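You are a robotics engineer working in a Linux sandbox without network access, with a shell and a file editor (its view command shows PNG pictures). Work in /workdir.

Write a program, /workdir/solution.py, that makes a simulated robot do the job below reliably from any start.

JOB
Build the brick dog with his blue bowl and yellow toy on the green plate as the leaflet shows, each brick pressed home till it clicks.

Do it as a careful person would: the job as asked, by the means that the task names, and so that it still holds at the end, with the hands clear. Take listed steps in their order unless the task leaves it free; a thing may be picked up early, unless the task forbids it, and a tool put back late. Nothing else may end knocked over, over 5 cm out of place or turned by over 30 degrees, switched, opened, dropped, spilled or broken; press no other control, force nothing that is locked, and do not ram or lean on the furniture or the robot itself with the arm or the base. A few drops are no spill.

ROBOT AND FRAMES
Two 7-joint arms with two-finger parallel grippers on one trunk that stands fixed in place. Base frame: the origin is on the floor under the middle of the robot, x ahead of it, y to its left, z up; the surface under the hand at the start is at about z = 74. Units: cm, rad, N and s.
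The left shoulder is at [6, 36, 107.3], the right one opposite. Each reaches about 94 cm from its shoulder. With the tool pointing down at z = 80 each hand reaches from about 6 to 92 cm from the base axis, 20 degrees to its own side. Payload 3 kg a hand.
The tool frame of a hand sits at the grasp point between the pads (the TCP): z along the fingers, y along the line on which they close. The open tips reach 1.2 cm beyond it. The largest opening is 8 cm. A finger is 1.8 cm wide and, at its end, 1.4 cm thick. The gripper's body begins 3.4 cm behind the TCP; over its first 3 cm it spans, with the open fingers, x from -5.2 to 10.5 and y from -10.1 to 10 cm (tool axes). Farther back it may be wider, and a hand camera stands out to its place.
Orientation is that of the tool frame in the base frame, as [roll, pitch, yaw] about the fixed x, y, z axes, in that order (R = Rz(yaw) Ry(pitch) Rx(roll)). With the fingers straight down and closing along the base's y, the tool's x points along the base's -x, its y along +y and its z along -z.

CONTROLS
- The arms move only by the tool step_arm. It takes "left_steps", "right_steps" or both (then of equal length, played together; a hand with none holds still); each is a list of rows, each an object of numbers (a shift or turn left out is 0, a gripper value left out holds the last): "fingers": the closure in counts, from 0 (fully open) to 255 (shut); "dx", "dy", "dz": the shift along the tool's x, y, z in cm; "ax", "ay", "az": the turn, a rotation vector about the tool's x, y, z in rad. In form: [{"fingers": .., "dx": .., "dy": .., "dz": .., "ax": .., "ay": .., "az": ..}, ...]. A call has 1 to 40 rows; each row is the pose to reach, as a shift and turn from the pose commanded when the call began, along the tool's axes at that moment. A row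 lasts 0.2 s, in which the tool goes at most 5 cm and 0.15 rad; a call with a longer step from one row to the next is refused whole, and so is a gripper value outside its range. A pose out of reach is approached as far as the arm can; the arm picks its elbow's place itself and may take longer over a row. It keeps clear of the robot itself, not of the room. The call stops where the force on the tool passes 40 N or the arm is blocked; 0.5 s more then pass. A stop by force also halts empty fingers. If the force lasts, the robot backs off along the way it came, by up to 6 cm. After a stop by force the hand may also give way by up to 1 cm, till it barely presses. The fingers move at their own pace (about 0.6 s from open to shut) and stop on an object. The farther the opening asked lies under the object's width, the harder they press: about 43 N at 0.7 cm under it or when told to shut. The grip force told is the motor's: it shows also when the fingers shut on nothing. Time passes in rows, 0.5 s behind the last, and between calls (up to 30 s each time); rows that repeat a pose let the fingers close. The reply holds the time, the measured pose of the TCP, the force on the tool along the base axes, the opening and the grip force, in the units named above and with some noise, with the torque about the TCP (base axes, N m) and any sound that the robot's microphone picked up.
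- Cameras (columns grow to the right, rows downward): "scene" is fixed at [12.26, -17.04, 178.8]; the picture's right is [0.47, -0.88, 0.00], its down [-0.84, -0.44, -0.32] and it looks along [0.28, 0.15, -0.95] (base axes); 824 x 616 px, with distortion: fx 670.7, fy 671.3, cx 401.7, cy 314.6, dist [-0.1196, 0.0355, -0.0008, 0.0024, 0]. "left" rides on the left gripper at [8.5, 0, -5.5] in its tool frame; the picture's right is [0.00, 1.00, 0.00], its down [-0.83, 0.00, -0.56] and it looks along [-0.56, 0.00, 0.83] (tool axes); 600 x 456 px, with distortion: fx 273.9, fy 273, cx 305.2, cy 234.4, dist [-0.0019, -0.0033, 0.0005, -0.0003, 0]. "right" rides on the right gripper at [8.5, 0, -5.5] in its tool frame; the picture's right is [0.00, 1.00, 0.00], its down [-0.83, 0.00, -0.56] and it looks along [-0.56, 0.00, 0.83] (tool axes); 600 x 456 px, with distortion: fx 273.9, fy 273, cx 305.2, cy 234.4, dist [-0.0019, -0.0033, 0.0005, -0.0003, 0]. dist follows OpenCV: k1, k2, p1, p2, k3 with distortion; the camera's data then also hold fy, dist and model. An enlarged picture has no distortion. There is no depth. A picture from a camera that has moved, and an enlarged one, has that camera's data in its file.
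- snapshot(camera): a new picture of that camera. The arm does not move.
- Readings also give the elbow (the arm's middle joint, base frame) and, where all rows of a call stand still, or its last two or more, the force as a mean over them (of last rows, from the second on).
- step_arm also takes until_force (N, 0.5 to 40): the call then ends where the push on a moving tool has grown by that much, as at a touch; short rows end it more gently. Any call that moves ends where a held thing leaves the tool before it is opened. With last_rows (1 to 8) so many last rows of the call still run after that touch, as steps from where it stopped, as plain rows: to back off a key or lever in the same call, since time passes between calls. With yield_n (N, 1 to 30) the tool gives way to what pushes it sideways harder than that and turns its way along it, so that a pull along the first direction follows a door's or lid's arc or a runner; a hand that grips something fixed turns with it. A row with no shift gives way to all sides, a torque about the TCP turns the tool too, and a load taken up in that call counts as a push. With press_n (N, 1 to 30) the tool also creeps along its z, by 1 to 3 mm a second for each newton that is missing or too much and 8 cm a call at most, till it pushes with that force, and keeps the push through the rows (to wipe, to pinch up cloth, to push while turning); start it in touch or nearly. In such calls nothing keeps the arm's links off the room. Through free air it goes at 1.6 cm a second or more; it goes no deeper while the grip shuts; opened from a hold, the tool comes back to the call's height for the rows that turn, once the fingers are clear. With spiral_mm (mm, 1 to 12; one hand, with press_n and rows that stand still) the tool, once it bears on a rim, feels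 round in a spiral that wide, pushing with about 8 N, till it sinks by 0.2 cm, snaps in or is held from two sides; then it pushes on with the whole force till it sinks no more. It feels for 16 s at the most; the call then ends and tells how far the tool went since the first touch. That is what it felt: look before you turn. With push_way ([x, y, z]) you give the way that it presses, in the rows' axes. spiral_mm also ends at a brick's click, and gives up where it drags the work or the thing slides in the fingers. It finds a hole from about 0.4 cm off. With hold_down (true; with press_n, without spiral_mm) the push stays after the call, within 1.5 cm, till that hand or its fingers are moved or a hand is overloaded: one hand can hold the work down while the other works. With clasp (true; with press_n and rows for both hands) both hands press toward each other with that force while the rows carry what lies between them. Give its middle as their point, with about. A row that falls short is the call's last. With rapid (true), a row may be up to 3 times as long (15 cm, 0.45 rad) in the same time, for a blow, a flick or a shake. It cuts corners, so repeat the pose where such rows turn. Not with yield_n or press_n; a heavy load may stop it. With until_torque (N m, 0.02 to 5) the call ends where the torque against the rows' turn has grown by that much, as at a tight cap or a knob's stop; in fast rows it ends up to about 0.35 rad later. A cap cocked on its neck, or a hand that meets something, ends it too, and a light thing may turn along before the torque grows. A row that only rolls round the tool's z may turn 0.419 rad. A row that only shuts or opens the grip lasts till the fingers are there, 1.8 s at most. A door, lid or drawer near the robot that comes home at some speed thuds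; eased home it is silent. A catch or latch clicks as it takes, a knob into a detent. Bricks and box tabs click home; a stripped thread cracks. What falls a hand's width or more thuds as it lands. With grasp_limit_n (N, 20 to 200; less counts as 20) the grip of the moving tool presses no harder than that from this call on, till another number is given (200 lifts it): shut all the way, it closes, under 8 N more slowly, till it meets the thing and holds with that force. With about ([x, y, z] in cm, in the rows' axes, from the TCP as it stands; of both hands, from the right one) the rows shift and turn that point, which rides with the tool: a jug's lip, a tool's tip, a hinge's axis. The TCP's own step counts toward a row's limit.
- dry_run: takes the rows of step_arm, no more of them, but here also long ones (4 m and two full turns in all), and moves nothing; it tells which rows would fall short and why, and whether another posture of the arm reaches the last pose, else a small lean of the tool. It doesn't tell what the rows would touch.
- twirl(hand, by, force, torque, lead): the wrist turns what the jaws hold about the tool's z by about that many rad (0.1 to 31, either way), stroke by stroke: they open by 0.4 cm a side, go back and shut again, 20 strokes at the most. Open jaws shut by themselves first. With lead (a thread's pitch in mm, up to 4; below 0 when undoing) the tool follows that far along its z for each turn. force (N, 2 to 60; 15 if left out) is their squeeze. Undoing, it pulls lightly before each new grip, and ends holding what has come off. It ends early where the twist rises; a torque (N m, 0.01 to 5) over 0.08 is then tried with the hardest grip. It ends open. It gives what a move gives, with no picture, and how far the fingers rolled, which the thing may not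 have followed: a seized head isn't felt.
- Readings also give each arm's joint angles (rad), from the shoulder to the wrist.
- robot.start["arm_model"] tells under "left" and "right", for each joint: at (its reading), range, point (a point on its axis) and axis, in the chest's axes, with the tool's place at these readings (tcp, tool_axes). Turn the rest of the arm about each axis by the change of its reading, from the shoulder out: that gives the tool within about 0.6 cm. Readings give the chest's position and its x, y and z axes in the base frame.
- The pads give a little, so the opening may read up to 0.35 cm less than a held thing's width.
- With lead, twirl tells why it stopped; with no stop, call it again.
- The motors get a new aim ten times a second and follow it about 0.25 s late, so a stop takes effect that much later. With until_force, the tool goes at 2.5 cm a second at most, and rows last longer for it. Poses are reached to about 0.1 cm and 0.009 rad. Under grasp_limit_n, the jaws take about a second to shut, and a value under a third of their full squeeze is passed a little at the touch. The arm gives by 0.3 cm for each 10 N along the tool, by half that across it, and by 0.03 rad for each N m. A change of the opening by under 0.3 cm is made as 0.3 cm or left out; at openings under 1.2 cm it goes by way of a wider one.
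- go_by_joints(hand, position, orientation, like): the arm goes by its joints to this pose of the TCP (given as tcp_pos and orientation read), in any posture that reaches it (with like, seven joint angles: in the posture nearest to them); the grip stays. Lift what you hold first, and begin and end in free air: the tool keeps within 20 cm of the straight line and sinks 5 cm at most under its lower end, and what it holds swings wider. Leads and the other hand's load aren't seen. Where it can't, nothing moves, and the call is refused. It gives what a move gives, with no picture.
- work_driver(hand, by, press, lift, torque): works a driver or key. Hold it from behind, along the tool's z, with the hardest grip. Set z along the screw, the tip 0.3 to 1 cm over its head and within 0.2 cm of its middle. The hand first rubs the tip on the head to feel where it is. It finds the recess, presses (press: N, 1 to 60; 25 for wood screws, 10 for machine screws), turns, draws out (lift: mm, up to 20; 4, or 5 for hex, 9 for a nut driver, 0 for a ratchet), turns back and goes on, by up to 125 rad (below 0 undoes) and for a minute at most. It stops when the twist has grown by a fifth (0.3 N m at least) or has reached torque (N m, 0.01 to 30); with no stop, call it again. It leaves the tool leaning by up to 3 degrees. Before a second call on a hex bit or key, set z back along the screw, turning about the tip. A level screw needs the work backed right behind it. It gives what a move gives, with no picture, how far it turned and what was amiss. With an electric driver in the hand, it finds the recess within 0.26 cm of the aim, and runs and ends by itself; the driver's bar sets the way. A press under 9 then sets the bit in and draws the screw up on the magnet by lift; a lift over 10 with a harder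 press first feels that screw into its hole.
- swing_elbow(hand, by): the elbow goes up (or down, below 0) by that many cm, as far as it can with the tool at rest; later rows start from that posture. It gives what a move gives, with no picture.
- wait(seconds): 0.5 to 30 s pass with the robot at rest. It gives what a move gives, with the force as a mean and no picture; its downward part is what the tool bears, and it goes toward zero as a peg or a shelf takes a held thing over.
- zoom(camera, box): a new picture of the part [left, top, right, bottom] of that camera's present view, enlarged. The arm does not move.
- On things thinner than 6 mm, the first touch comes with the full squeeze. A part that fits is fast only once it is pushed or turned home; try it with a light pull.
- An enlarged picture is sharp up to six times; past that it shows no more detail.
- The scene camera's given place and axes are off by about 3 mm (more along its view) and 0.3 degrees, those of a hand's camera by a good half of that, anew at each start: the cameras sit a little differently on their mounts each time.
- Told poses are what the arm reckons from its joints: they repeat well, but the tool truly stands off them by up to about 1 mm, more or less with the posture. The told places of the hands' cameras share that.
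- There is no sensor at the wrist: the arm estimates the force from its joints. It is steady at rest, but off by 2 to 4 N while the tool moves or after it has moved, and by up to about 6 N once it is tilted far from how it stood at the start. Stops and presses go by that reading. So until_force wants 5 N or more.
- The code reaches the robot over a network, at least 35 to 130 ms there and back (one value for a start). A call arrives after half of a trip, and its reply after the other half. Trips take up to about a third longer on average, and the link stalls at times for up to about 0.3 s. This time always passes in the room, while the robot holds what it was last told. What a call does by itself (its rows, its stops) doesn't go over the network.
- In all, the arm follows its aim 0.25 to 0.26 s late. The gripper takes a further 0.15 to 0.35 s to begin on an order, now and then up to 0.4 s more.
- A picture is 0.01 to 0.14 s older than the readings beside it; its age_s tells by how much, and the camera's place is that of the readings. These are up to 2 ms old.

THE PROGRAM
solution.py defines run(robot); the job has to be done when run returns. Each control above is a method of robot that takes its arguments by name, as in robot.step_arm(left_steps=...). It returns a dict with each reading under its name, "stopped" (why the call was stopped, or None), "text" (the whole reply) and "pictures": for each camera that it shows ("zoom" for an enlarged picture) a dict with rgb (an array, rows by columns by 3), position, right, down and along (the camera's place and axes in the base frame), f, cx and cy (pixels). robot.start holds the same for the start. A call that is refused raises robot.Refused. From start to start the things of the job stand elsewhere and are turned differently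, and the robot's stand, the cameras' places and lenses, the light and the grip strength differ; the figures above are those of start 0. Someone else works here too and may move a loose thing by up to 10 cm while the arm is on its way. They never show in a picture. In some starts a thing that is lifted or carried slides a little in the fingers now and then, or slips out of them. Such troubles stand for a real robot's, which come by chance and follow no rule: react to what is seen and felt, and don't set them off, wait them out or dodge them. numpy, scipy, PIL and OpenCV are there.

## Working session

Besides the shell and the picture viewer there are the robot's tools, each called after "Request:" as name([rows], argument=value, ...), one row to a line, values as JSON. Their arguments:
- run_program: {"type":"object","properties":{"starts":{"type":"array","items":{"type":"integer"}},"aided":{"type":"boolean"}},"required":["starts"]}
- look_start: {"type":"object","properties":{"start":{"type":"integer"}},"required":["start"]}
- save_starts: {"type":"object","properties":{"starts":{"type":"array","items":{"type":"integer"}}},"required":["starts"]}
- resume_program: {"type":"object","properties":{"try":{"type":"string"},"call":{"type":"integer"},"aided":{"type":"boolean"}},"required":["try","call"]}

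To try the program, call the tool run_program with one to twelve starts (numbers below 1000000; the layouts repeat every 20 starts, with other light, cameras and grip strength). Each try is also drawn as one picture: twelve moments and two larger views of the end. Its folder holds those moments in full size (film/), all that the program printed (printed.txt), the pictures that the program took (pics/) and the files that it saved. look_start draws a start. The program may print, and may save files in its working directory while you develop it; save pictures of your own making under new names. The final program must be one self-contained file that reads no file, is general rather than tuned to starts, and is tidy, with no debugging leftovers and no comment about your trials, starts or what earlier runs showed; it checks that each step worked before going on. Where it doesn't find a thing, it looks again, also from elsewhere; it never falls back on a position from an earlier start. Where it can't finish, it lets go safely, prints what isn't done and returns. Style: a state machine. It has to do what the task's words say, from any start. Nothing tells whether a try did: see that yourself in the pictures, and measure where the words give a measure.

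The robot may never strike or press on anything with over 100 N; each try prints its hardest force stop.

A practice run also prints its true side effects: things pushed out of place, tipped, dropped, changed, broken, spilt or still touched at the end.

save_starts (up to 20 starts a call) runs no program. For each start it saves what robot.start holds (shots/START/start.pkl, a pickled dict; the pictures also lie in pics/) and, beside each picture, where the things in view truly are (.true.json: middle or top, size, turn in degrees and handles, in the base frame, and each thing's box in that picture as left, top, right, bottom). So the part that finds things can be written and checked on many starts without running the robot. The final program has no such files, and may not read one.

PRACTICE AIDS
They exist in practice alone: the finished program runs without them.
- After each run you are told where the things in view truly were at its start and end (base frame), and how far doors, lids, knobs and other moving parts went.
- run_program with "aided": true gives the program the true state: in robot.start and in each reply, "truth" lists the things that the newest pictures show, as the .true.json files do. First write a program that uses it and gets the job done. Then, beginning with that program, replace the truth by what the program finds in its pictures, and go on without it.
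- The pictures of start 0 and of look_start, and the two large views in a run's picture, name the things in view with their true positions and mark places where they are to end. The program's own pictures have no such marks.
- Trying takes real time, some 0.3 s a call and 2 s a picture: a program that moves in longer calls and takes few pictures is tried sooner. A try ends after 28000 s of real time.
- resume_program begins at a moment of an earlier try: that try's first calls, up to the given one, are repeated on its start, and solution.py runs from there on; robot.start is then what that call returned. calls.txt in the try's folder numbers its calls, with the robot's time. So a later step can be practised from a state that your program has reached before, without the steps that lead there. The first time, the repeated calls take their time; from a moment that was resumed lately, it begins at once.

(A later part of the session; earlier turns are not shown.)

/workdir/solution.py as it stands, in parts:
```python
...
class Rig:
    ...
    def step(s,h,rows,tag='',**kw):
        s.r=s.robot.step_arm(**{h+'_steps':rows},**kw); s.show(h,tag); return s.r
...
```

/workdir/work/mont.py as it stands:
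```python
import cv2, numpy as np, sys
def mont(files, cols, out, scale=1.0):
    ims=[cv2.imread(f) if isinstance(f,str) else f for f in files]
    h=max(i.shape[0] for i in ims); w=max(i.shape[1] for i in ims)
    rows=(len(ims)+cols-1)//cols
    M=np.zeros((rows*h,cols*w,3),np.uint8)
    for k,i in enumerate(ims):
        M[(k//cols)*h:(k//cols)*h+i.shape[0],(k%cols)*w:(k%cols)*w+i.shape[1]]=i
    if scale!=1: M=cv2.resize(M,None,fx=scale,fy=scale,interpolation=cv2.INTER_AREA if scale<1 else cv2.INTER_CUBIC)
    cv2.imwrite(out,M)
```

View /workdir/work/m0.png

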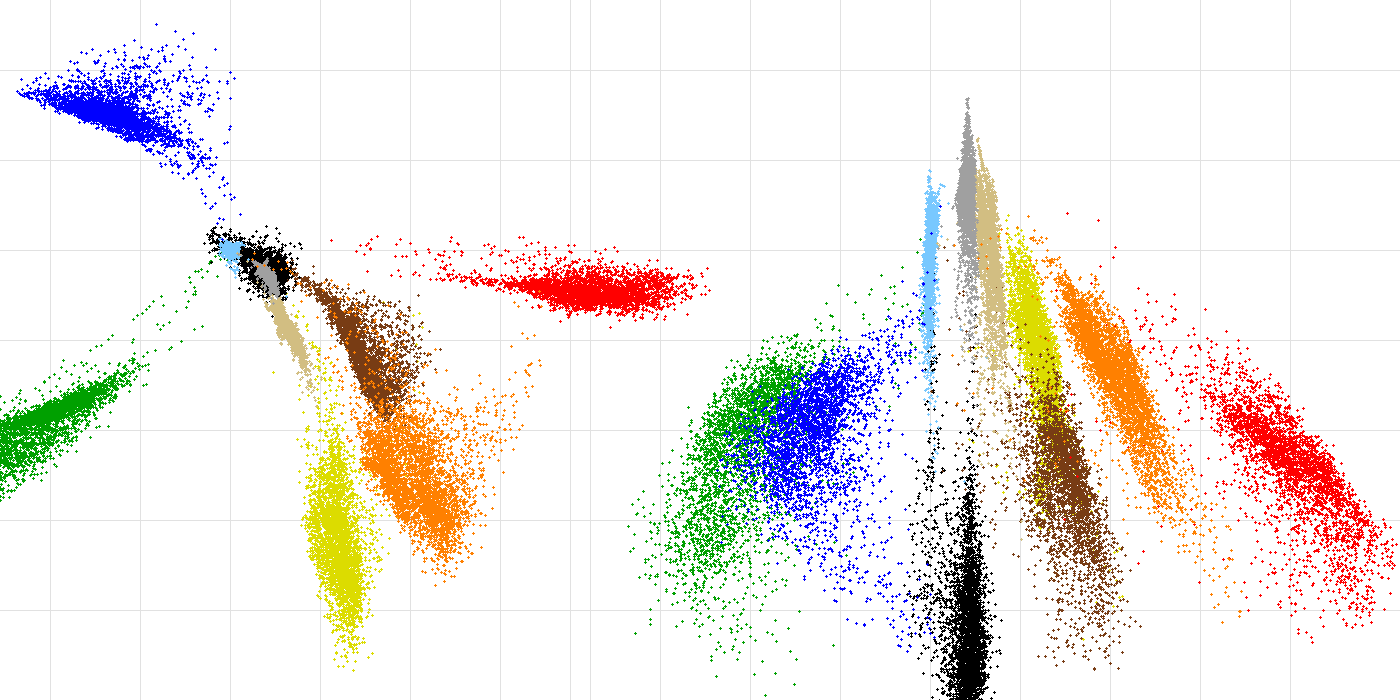

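```bash
cd /workdir
mkdir -p src; cat > src/a_base.py <<'E'
"""Builds the brick dog, his bowl and his toy on the green plate.

Lengths are in cm, angles in rad, forces in N. Poses are 4x4 matrices.
"""
from collections import namedtuple
from functools import lru_cache

import cv2
import numpy as np
from scipy.spatial.transform import Rotation

# ---------------------------------------------------------------- the kit and the leaflet

PITCH = 1.6
BRICK, PLATE = 1.92, 0.64
PLAY = 0.02
STUD_HEIGHT, STUD_RADIUS, RING_RADIUS, HOLE_RADIUS = 0.42, 0.47, 0.42, 0.28

# A kind of part: its studs along the dog, its studs across him and its height.
Kind = namedtuple("Kind", "colour along across height")
# A part in the model: its first column and row on the plate, and the height of its underside.
Step = namedtuple("Step", "kind column row level")

BASE = Step(Kind("green", 12, 6, PLATE), 0, 0, 0.0)
STEPS = (
    Step(Kind("white", 2, 2, BRICK), 1, 2, PLATE),
    Step(Kind("white", 2, 2, BRICK), 7, 2, PLATE),
    Step(Kind("yellow", 2, 2, BRICK), 10, 0, PLATE),
    Step(Kind("blue", 2, 2, BRICK), 10, 4, PLATE),
    Step(Kind("orange", 2, 2, PLATE), 10, 4, PLATE + BRICK),
    Step(Kind("brown", 8, 2, PLATE), 1, 2, PLATE + BRICK),
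    Step(Kind("brown", 4, 2, BRICK), 1, 2, 2 * PLATE + BRICK),
    Step(Kind("white", 2, 2, BRICK), 5, 2, 2 * PLATE + BRICK),
    Step(Kind("brown", 2, 2, BRICK), 7, 2, 2 * PLATE + BRICK),
    Step(Kind("black", 2, 2, PLATE), 3, 2, 2 * PLATE + 2 * BRICK),
    Step(Kind("red", 2, 2, PLATE), 7, 2, 2 * PLATE + 2 * BRICK),
    Step(Kind("brown", 1, 2, BRICK), 1, 2, 2 * PLATE + 2 * BRICK),
    Step(Kind("beige", 3, 2, BRICK), 7, 2, 3 * PLATE + 2 * BRICK),
    Step(Kind("white", 1, 2, PLATE), 1, 2, 2 * PLATE + 3 * BRICK),
    Step(Kind("black", 1, 2, PLATE), 9, 2, 3 * PLATE + 3 * BRICK),
    Step(Kind("brown", 2, 2, BRICK), 7, 2, 3 * PLATE + 3 * BRICK),
    Step(Kind("black", 1, 2, BRICK), 7, 2, 3 * PLATE + 4 * BRICK),
)
KINDS = tuple(dict.fromkeys(step.kind for step in STEPS))


def name_of(kind):
    small, large = sorted((kind.along, kind.across))
    return f"{kind.colour} {small}x{large} {'brick' if kind.height == BRICK else 'plate'}"


def size_of(kind):
    return np.array([kind.along * PITCH - PLAY, kind.across * PITCH - PLAY, kind.height])


def seat_of(step):
    """The middle of the part's underside, from the middle of the green plate's underside."""
    return np.array([(step.column + (step.kind.along - BASE.kind.along) / 2) * PITCH,
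                     (step.row + (step.kind.across - BASE.kind.across) / 2) * PITCH, step.level])


# ---------------------------------------------------------------- poses

def pose_of(position=(0, 0, 0), turn=(0, 0, 0)):
    pose = np.eye(4)
    pose[:3, :3] = Rotation.from_rotvec(turn).as_matrix()
    pose[:3, 3] = position
    return pose


def flat_pose(x, y, z, yaw):
    return pose_of((x, y, z), (0, 0, yaw))


def inverse(pose):
    result = np.eye(4)
    result[:3, :3] = pose[:3, :3].T
    result[:3, 3] = -pose[:3, :3].T @ pose[:3, 3]
    return result


def apply(pose, points):
    return np.asarray(points) @ pose[:3, :3].T + pose[:3, 3]


def offset(origin, pose):
    """The shift and the turn that lead from one pose to another, in the axes of the first."""
    relative = inverse(origin) @ pose
    return np.r_[relative[:3, 3], Rotation.from_matrix(relative[:3, :3]).as_rotvec()]


def moved(pose, change):
    return pose @ pose_of(change[:3], change[3:])


def shifted(pose, shift):
    return pose_of(shift) @ pose


def yaw_of(pose):
    return float(np.arctan2(pose[1, 0], pose[0, 0]))


def wrap(angle, period=2 * np.pi):
    return (angle + period / 2) % period - period / 2


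def corners_of(low, high):
    return np.array([[x, y, z] for x in (low[0], high[0]) for y in (low[1], high[1])
                     for z in (low[2], high[2])], float)


E
cat > src/b_shape.py <<'E'
# ---------------------------------------------------------------- shapes

def circle(count):
    angles = (np.arange(count) + 0.5) * 2 * np.pi / count
    return np.c_[np.cos(angles), np.sin(angles), np.zeros(count)]


class Shape:
    """Parts joined to one body, with points along the edges that a camera can see."""

    BOX, HOLE, RING = range(3)

    def __init__(self, parts):
        self.kinds = [kind for kind, _ in parts]
        self.boxes, studs, samples = [], [], []
        for index, (kind, seat) in enumerate(parts):
            size = size_of(kind)
            low = np.asarray(seat) - size * [0.5, 0.5, 0]
            self.boxes.append((low, low + size))
            own = np.array([[(i - (kind.along - 1) / 2) * PITCH, (j - (kind.across - 1) / 2) * PITCH, kind.height]
                            for i in range(kind.along) for j in range(kind.across)]) + seat
            studs.append(own)
            for points, tangents, sort in [*self._box_edges(low, size), *self._stud_edges(own)]:
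                samples.append(np.c_[points, tangents, np.tile((index, sort), (len(points), 1))])
        self.studs = np.concatenate(studs)
        samples = np.concatenate(samples)
        self.points, self.tangents = samples[:, :3], samples[:, 3:6]
        self.owner, self.sort = samples[:, 6].astype(int), samples[:, 7].astype(int)
        tops = self.studs[:, None] + circle(12) * (STUD_RADIUS - 0.02) + [0, 0, STUD_HEIGHT - 0.02]
        self.outline = np.concatenate([*(corners_of(*box) for box in self.boxes), tops.reshape(-1, 3)])

    @classmethod
    def _box_edges(cls, low, size):
        for axis, way in enumerate(np.eye(3)):
            count = max(3, int(size[axis] / 0.16))
            run = np.outer((np.arange(count) + 0.5) / count * size[axis], way)
            for corner in np.unique(corners_of(low, low + size * (1 - way)), axis=0):
                yield corner + run, np.tile(way, (count, 1)), cls.BOX

    @classmethod
    def _stud_edges(cls, studs):
        spokes = circle(14)
        tangents = np.tile(np.cross([0, 0, 1], spokes), (len(studs), 1))
        for radius, sort in ((HOLE_RADIUS, cls.HOLE), (RING_RADIUS, cls.RING)):
            points = studs[:, None] + spokes * radius + [0, 0, STUD_HEIGHT]
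            yield points.reshape(-1, 3), tangents, sort

    def hides(self, points, eye):
        """Which of the points the body hides from the eye; all in the body's frame."""
        rays = eye - points
        rays[np.abs(rays) < 1e-9] = 1e-9
        hidden = np.zeros(len(points), bool)
        for low, high in self.boxes:
            a, b = (low + 0.008 - points) / rays, (high - 0.008 - points) / rays
            hidden |= np.maximum(np.minimum(a, b).max(1), 0) < np.minimum(np.maximum(a, b).min(1), 1)
        left = np.flatnonzero(~hidden)
        start, ray = points[left, None], rays[left, None]
        a = (self.studs[:, 2] - start[..., 2]) / ray[..., 2]
        b = a + (STUD_HEIGHT - 0.02) / ray[..., 2]
        first, last = np.maximum(np.minimum(a, b), 0), np.minimum(np.maximum(a, b), 1)
        to_stud = self.studs[:, :2] - start[..., :2]
        nearest = np.clip((to_stud * ray[..., :2]).sum(-1) / (ray[..., :2] ** 2).sum(-1), first, last)
        miss = np.linalg.norm(to_stud - nearest[..., None] * ray[..., :2], axis=-1)
        hidden[left] = ((first < last) & (miss < STUD_RADIUS)).any(1)
        return hidden


@lru_cache(maxsize=None)
def part_shape(kind):
    return Shape([(kind, np.zeros(3))])


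@lru_cache(maxsize=None)
def model_shape(count):
    """The green plate with the first so many parts on it."""
    return Shape([(step.kind, seat_of(step)) for step in (BASE, *STEPS[:count])])


def finger_boxes(opening):
    """The pads and the links above them, as boxes in the tool's frame."""
    half = opening / 2
    for side in (-1, 1):
        yield corners_of((-0.95, side * (half - 0.03), -0.6), (0.95, side * (half + 1.5), 1.22))
        yield corners_of((-1.05, side * (half + 0.6), -1.6), (1.05, side * (half + 2.1), 0.0))
        yield corners_of((-1.15, side * (half + 0.4), -3.4), (1.15, side * (half + 2.8), -1.2))


E
cat > src/c_view.py <<'E'
# ---------------------------------------------------------------- pictures

class View:
    """A picture without distortion, with the pose of its camera and a mask of what is not to be used."""

    def __init__(self, picture, correction=np.eye(4)):
        rgb = np.ascontiguousarray(picture["rgb"])
        self.focal, self.middle = float(picture["f"]), np.array([picture["cx"], picture["cy"]], float)
        if picture.get("dist") is not None:
            ideal = np.array([[self.focal, 0, self.middle[0]], [0, self.focal, self.middle[1]], [0, 0, 1]])
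            lens = ideal.copy()
            lens[1, 1] = picture.get("fy", self.focal)
            maps = cv2.initUndistortRectifyMap(lens, np.asarray(picture["dist"], float), None, ideal,
                                               rgb.shape[1::-1], cv2.CV_32FC1)
            rgb = cv2.remap(rgb, *maps, cv2.INTER_LINEAR, borderMode=cv2.BORDER_REPLICATE)
        self.rgb = rgb
        self.size = np.array(rgb.shape[1::-1])
        self.told = camera_pose(picture)
        self.pose = self.told @ correction
        self.tool = None
        self.blocked = np.zeros(rgb.shape[:2], np.uint8)
        self.tone = np.log(cv2.GaussianBlur(rgb.astype(np.float32), (0, 0), 0.8) + 8)

    @property
    def eye(self):
        return self.pose[:3, 3]

    def project(self, points):
        local = apply(inverse(self.pose), points)
        return self.middle + self.focal * local[..., :2] / np.maximum(local[..., 2:], 0.5)

    def on_level(self, pixels, z):
        """Where the rays through these pixels meet a level plane."""
        flat = (np.asarray(pixels, float) - self.middle) / self.focal
        rays = np.concatenate([flat, np.ones_like(flat[..., :1])], -1) @ self.pose[:3, :3].T
        return self.eye + rays * (z - self.eye[2]) / np.minimum(rays[..., 2:], -0.02)

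    def scale_at(self, point):
        """Pixels to a centimetre at that point."""
        return self.focal / max(1.0, apply(inverse(self.pose), point)[2])

    def silhouette(self, points, grow=0):
        mask = np.zeros_like(self.blocked)
        hull = cv2.convexHull(np.clip(self.project(points), -9000, 9000).astype(np.float32))
        hull = np.round(hull * 8).astype(np.int32)
        cv2.fillConvexPoly(mask, hull, 1, shift=3)
        if grow:
            cv2.polylines(mask, [hull], True, 1, 2 * grow + 1, shift=3)
        return mask

    def block(self, points, grow=2):
        self.blocked |= self.silhouette(points, grow)

    def shows(self, pixels, margin=3):
        inside = ((pixels >= margin) & (pixels < self.size - 1 - margin)).all(-1)
        columns, rows = np.moveaxis(np.clip(np.round(pixels), 0, self.size - 1).astype(int), -1, 0)
        return inside & (self.blocked[rows, columns] == 0)

    def sample(self, image, pixels):
        return cv2.remap(image, pixels.astype(np.float32), None, cv2.INTER_LINEAR, borderMode=cv2.BORDER_REPLICATE)


def camera_pose(picture):
    pose = np.eye(4)
    axes = np.column_stack([picture["right"], picture["down"], picture["along"]])
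    pose[:3, :3] = Rotation.from_matrix(axes).as_matrix()
    pose[:3, 3] = picture["position"]
    return pose


# ---------------------------------------------------------------- fitting a shape to the edges in pictures

Fit = namedtuple("Fit", "pose support count information")


class Edges:
    """The edge points of a shape that one view shows."""

    def __init__(self, view, shape, pose, owners=None, most=1500):
        self.view = view
        chosen = np.flatnonzero(view.shows(view.project(apply(pose, shape.points))))
        if owners is not None:
            chosen = chosen[np.isin(shape.owner[chosen], owners)]
        chosen = chosen[~shape.hides(shape.points[chosen], apply(inverse(pose), view.eye))]
        if len(chosen) > most:
            chosen = chosen[np.linspace(0, len(chosen) - 1, most).astype(int)]
        self.points, self.tangents = shape.points[chosen], shape.tangents[chosen]
        self.owner, self.sort = shape.owner[chosen], shape.sort[chosen]
        self.scale = view.scale_at(apply(pose, self.points.mean(0))) if len(chosen) else 1.0

    def project(self, pose):
        """The points in the picture and the normals of their edges."""
        pixels = self.view.project(apply(pose, self.points))
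        way = self.view.project(apply(pose, self.points + 0.01 * self.tangents)) - pixels
        way /= np.maximum(np.linalg.norm(way, axis=1, keepdims=True), 1e-9)
        return pixels, way[:, ::-1] * [1, -1]

    def slopes(self, pixels, normals, reach):
        """How steeply the colour changes along each normal, from -reach to reach pixels."""
        steps = np.arange(-reach - 1, reach + 2)
        profile = self.view.sample(self.view.tone, pixels[:, None] + steps[:, None] * normals[:, None])
        return np.linalg.norm(profile[:, 2:] - profile[:, :-2], axis=-1)

    def match(self, pixels, normals, width):
        """For each point the distance to the likeliest edge within about that width, and its strength."""
        reach = int(np.ceil(2.2 * width)) + 1
        slopes = self.slopes(pixels, normals, reach)
        steps = np.arange(-reach + 1, reach)
        inner = slopes[:, 1:-1]
        peaks = inner * ((inner >= slopes[:, :-2]) & (inner > slopes[:, 2:]))
        best = (np.sqrt(peaks) * np.exp(-0.5 * (steps / width) ** 2)).argmax(1)
        rows = np.arange(len(best))
        before, at, after = (slopes[rows, best + k] for k in range(3))
        between = np.clip(0.5 * (before - after) / np.minimum(before - 2 * at + after, -1e-6), -0.5, 0.5)
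        strength = peaks[rows, best]
        return steps[best] + between, np.clip(strength / 0.12 - 0.25, 0, 1)

    def jacobian(self, pose, pixels, normals):
        return np.column_stack([
            ((self.view.project(apply(moved(pose, 1e-4 * unit), self.points)) - pixels) * normals).sum(1) / 1e-4
            for unit in np.eye(6)])

    def agreement(self, pose):
        """For each point, from 0 to 1, how plainly the picture has an edge there."""
        tolerance = max(1.0, 0.035 * self.scale)
        miss, strength = self.match(*self.project(pose), 1.5 * tolerance)
        return strength * np.exp(-0.5 * (miss / tolerance) ** 2)


def fit_edges(views, shape, guess, spread, reach=0.25, prior=None):
    """Moves the shape from the guess till its edges lie on those in the views.

    spread: how far the pose may stand off the prior (the guess by default), along and about its own axes.
    """
    pose, prior = guess, guess if prior is None else prior
    stiffness = np.diag(1 / np.square(spread))
    information, sets = np.zeros((6, 6)), []
    for round_, width in enumerate(np.geomspace(reach, 0.025, 8)):
        if round_ in (0, 4):
            sets = [edges for edges in (Edges(view, shape, pose) for view in views) if len(edges.points) > 10]
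        if not sets:
            return Fit(guess, 0.0, 0, information)
        slopes, misses, strengths, widths = [], [], [], []
        for edges in sets:
            pixels, normals = edges.project(pose)
            in_pixels = max(1.2, width * edges.scale)
            miss, strength = edges.match(pixels, normals, in_pixels)
            slopes.append(edges.jacobian(pose, pixels, normals))
            misses.append(miss)
            strengths.append(strength)
            widths.append(np.full(len(miss), in_pixels))
        slopes, misses, strengths, widths = map(np.concatenate, (slopes, misses, strengths, widths))
        away, change = offset(prior, pose), np.zeros(6)
        for _ in range(4):
            weights = strengths / (1 + ((misses - slopes @ change) / (0.5 * widths)) ** 2) ** 2 / widths ** 2 / 4
            information = slopes.T @ (slopes * weights[:, None])
            change = np.linalg.solve(information + stiffness, slopes.T @ (weights * misses) - stiffness @ away)
        pose = moved(pose, change)
    agreement = np.concatenate([edges.agreement(pose) for edges in sets])
    return Fit(pose, float(agreement.mean()), len(agreement), information)


E
cat > work/dv.py <<'E'
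import glob,pickle,sys
_src=''.join(open(f).read() for f in sorted(glob.glob('/workdir/src/[a-y]_*.py')))
open('/workdir/work/_all.py','w').write(_src)
exec(compile(_src,'/workdir/work/_all.py','exec'),globals())
from mont import mont
np.set_printoptions(precision=3,suppress=True,linewidth=160)
def toolpose(r,h):
    T=np.eye(4);T[:3,:3]=Rotation.from_euler('xyz',r[h+'_orientation']).as_matrix();T[:3,3]=r[h+'_tcp_pos'];return T
def load(f,fingers=True):
    p,r=pickle.load(open(f,'rb')); v=View(p)
    h=min(('left','right'),key=lambda h:np.linalg.norm(np.array(r[h+'_tcp_pos'])-v.eye))
    v.tool=toolpose(r,h); v.hand=h; v.opening=r[h+'_opening']
    if fingers:
        for b in finger_boxes(v.opening): v.block(apply(v.tool,b))
    return v
def draw(v,items,k=1,gamma=0.7,blocked=True):
    im=(255*(v.rgb[...,::-1]/255.)**gamma).astype(np.uint8)
    im=cv2.resize(im,None,fx=k,fy=k,interpolation=cv2.INTER_CUBIC)
    if blocked:
        cs,_=cv2.findContours(cv2.resize(v.blocked,None,fx=k,fy=k,interpolation=cv2.INTER_NEAREST),cv2.RETR_LIST,cv2.CHAIN_APPROX_NONE); cv2.drawContours(im,cs,-1,(255,0,255),1)
    for shape,pose in items:
        e=Edges(v,shape,pose,most=4000)
        if not len(e.points): continue
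        px,_=e.project(pose); ag=e.agreement(pose)
        for p,a in zip(px,ag): cv2.circle(im,tuple(np.round(((p+.5)*k-.5)*8).astype(int)),8,(0,int(255*min(1,a*1.5)),int(255*min(1,2-2*a))),-1,cv2.LINE_AA,3)
    return im
E
cd work; cat > t1.py <<'E'
from dv import *
import time
d='../runs/004_start0/'
W=STEPS[0].kind
ims=[]
v=load(d+'p003_down.pkl')
g=flat_pose(51.1,-16.7,74,np.radians(38))
t=time.time();f=fit_edges([v],part_shape(W),g,[.5,.5,.5,.02,.02,.1],reach=.3);print(time.time()-t,offset(g,f.pose),f.support,f.count)
ims.append(draw(v,[(part_shape(W),f.pose)],1.5))
v=load(d+'p010_after.pkl')
g=flat_pose(41.6,-19.8,74,np.radians(94))
t=time.time();f=fit_edges([v],model_shape(1),g,[.5,.5,.5,.02,.02,.1],reach=.3);print(time.time()-t,offset(g,f.pose),f.support,f.count)
ims.append(draw(v,[(model_shape(1),f.pose)],1.5))
mont(ims,2,'m0.png')
E
python3 t1.py
```

```text
0.01405787467956543 [ 0.147  0.023 -0.265 -0.001 -0.004 -0.002] 0.8640217247881807 219
0.03554964065551758 [-0.128  0.193 -0.225  0.004  0.001 -0.003] 0.7966505007860576 929
```

View /workdir/work/m0.png

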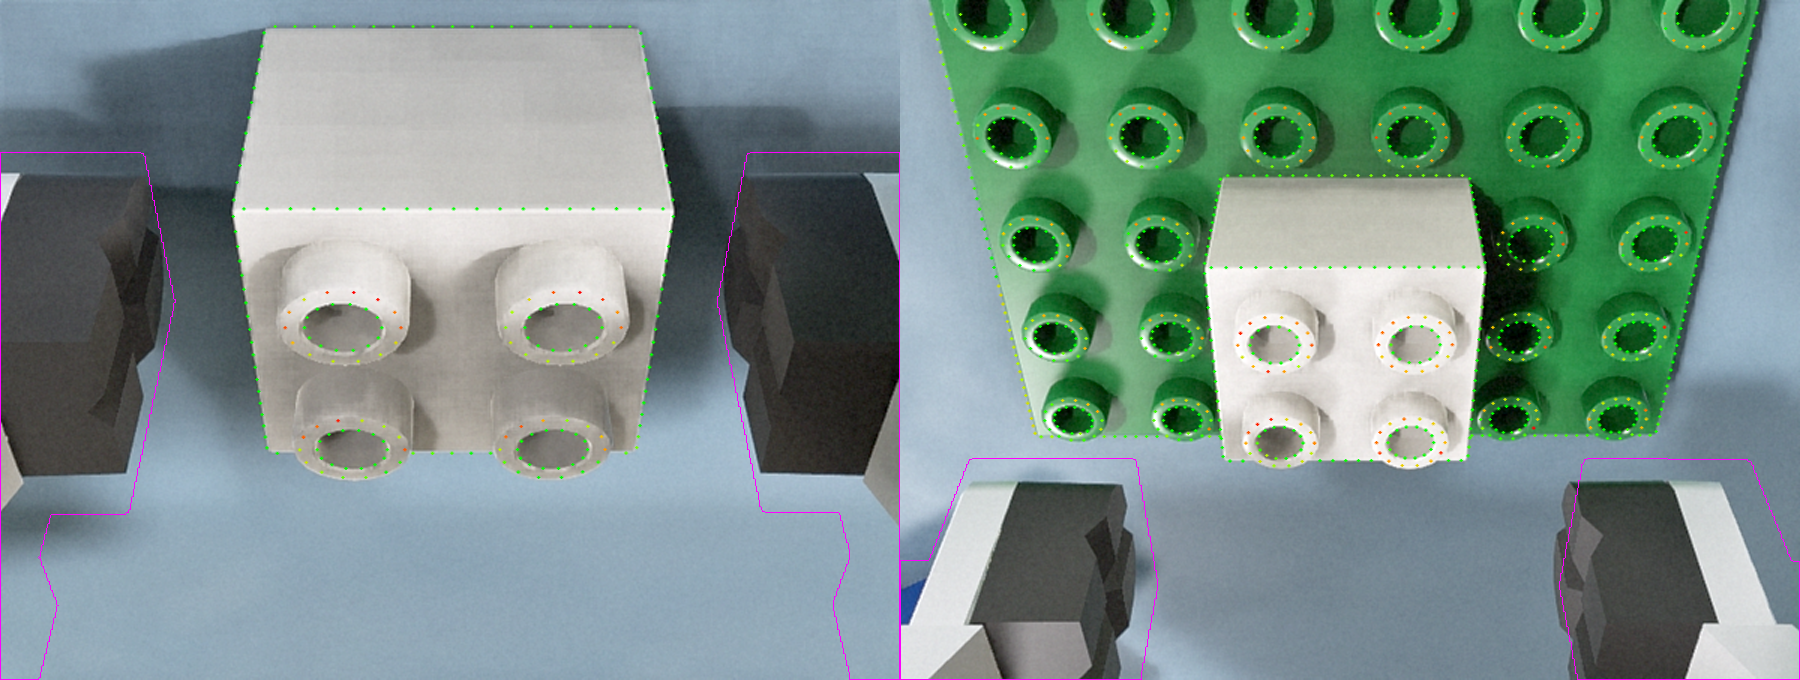

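```bash
cd /workdir; python3 - <<'E'
s=open('src/c_view.py').read()
s=s.replace('''        self.tone = np.log(cv2.GaussianBlur(rgb.astype(np.float32), (0, 0), 0.8) + 8)
''','''        self.smooth = cv2.GaussianBlur(rgb.astype(np.float32), (0, 0), 0.9)
''')
s=s.replace('''        """How steeply the colour changes along each normal, from -reach to reach pixels."""
        steps = np.arange(-reach - 1, reach + 2)
        profile = self.view.sample(self.view.tone, pixels[:, None] + steps[:, None] * normals[:, None])
        return np.linalg.norm(profile[:, 2:] - profile[:, :-2], axis=-1)
''','''        """How steeply the colour changes along each normal, from -reach to reach pixels, and the grain there."""
        steps = np.arange(-reach - 1, reach + 2)
        profile = self.view.sample(self.view.smooth, pixels[:, None] + steps[:, None] * normals[:, None])
        return np.linalg.norm(profile[:, 2:] - profile[:, :-2], axis=-1), 2.0 + 0.02 * profile[:, 1:-1].mean(-1)
''')
s=s.replace('''        slopes = self.slopes(pixels, normals, reach)
        steps = np.arange(-reach + 1, reach)
        inner = slopes[:, 1:-1]
        peaks = inner * ((inner >= slopes[:, :-2]) & (inner > slopes[:, 2:]))
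''','''        slopes, grain = self.slopes(pixels, normals, reach)
        steps = np.arange(-reach + 1, reach)
        inner = slopes[:, 1:-1]
        peaks = inner / grain[:, 1:-1] * ((inner >= slopes[:, :-2]) & (inner > slopes[:, 2:]))
''')
s=s.replace("np.clip(strength / 0.12 - 0.25, 0, 1)","np.clip((strength - 0.8) / 2.5, 0, 1)")
open('src/c_view.py','w').write(s)
E
cd work; cat > geo.py <<'E'
import dv
from dv import *
d='../runs/004_start0/';d5='../runs/005_start0/'
cases=[(d+'p003_down.pkl',0,(51.1,-16.7,38)),(d+'p002_hover.pkl',0,(51.1,-16.7,38)),(d+'p010_after.pkl',-1,(41.6,-19.8,94))]
XY={1:(30.9,-26.1,114),2:(33.8,7.5,35),3:(35.7,-35.5,-54),4:(46.5,36.8,-29),5:(30.3,-14.6,-77),6:(52.7,-41,-22),7:(56.5,4.5,-66),8:(51.8,28.8,-171),10:(69.3,-21.3,-107),11:(36.9,15.8,105),12:(55.3,12.1,47),13:(63.8,-30.5,189),14:(56.4,21.2,126),16:(31.8,-1.5,150)}
for k,x in XY.items(): cases.append((glob.glob(d5+f'p*_{k}hover.pkl')[0],k,x))
names=['PLAY','STUD_HEIGHT','HOLE_RADIUS','RING_RADIUS','dh']
P=dict(PLAY=0.02,STUD_HEIGHT=.42,HOLE_RADIUS=.28,RING_RADIUS=.42,dh=0)
def mk(k,P):
    for n in names[:-1]: setattr(dv,n,P[n])
    st=[BASE,STEPS[0]] if k<0 else [STEPS[k]]
    dv.size_of.__defaults__=None
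    return Shape([(s.kind._replace(height=s.kind.height+(P['dh'] if k>=0 else 0)),seat_of(s) if k<0 else np.zeros(3)) for s in st])
views=[load(c[0]) for c in cases]
poses=[flat_pose(c[2][0],c[2][1],74,np.radians(c[2][2])) for c in cases]
g0=list(poses)
for it in range(4):
    A=np.zeros((5,5));b=np.zeros(5)
    for i,(c,v) in enumerate(zip(cases,views)):
        sh=mk(c[1],P)
        f=fit_edges([v],sh,poses[i],[.5,.5,.5,.005,.005,.1],reach=.3 if it==0 else .06,prior=g0[i]);poses[i]=f.pose
        e=Edges(v,sh,f.pose);idx=[np.flatnonzero((sh.points==p).all(1))[0] for p in e.points]
        px,n=e.project(f.pose);m,w=e.match(px,n,max(1.2,.03*e.scale));w=w/(1+(m/1.0)**2)**2
        J=e.jacobian(f.pose,px,n);G=[]
        for nme in names:
            Q=dict(P);Q[nme]+=1e-4;s2=mk(c[1],Q)
            G.append(((v.project(apply(f.pose,s2.points[idx]))-px)*n).sum(1)/1e-4 if len(s2.points)==len(sh.points) else 0*m)
        G=np.array(G).T
        H=J.T@(J*w[:,None])+np.diag([1,1,1,1e5,1e5,1]);C=J.T@(G*w[:,None])
        Ai=G.T@(G*w[:,None])-C.T@np.linalg.solve(H,C);bi=G.T@(w*m)-C.T@np.linalg.solve(H,J.T@(w*m))
        A+=Ai;b+=bi
        if it==3: print(c[1],v.hand,offset(g0[i],f.pose),round(f.support,2),np.linalg.solve(Ai+np.eye(5)*300,bi))
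    dl=np.linalg.solve(A,b)
    for n,x in zip(names,dl): P[n]+=x
    print({k:round(v,4) for k,v in P.items()})
E
python3 geo.py
```

```text
{'PLAY': np.float64(0.0321), 'STUD_HEIGHT': np.float64(0.4238), 'HOLE_RADIUS': np.float64(0.2865), 'RING_RADIUS': np.float64(0.4316), 'dh': np.float64(-0.0354)}
{'PLAY': np.float64(0.0375), 'STUD_HEIGHT': np.float64(0.4247), 'HOLE_RADIUS': np.float64(0.2884), 'RING_RADIUS': np.float64(0.4462), 'dh': np.float64(-0.045)}
{'PLAY': np.float64(0.0404), 'STUD_HEIGHT': np.float64(0.4243), 'HOLE_RADIUS': np.float64(0.2889), 'RING_RADIUS': np.float64(0.4571), 'dh': np.float64(-0.048)}
0 right [ 0.091  0.023 -0.194 -0.     0.    -0.001] 0.95 [-0.005  0.003 -0.001  0.003  0.002]
0 right [ 0.088  0.034 -0.204 -0.     0.    -0.001] 0.96 [ 0.    -0.005  0.001  0.005  0.006]
-1 right [-0.12   0.194 -0.224  0.002  0.001 -0.003] 0.94 [0.002 0.001 0.002 0.003 0.   ]
1 right [-0.125 -0.122 -0.155 -0.     0.    -0.002] 0.95 [-0.001 -0.007 -0.001  0.006  0.002]
2 right [ 0.077 -0.032 -0.152  0.    -0.001  0.   ] 0.95 [-0.004  0.001 -0.002  0.008 -0.011]
3 right [ 0.071  0.097 -0.187  0.    -0.    -0.002] 0.96 [ 0.011 -0.001 -0.001  0.006  0.021]
4 left [ 0.033  0.126  0.034 -0.    -0.001  0.001] 0.96 [ 0.004 -0.006  0.     0.004 -0.005]
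5 right [-0.257  0.019 -0.19   0.     0.    -0.006] 0.89 [ 0.005 -0.002  0.001 -0.002 -0.032]
6 right [ 0.101 -0.065 -0.23   0.    -0.001  0.003] 0.96 [ 0.009  0.004 -0.     0.006  0.004]
7 right [ 0.078  0.14  -0.17   0.001 -0.    -0.005] 0.95 [-0.002 -0.002 -0.     0.006  0.002]
8 left [ 0.016 -0.098 -0.001  0.     0.001  0.012] 0.95 [ 0.005  0.003 -0.002  0.006  0.006]
10 right [-0.163  0.056 -0.232  0.     0.     0.003] 0.98 [ 0.004  0.005 -0.001  0.005 -0.016]
11 left [-0.011 -0.061 -0.    -0.     0.     0.006] 0.96 [-0.002  0.006  0.     0.011  0.002]
12 left [ 0.085  0.165  0.05  -0.001 -0.001 -0.001] 0.95 [-0.003 -0.004 -0.     0.006 -0.015]
13 right [-0.092  0.093 -0.128 -0.     0.     0.008] 0.97 [-0.002 -0.006 -0.001  0.005 -0.003]
14 left [ 0.027 -0.118 -0.066 -0.     0.001  0.007] 0.93 [-0.007  0.003 -0.     0.007 -0.017]
16 right [-0.107  0.058 -0.278 -0.     0.001 -0.003] 0.89 [-0.01   0.001 -0.001  0.004  0.009]
{'PLAY': np.float64(0.0421), 'STUD_HEIGHT': np.float64(0.4245), 'HOLE_RADIUS': np.float64(0.289), 'RING_RADIUS': np.float64(0.4611), 'dh': np.float64(-0.0493)}
```

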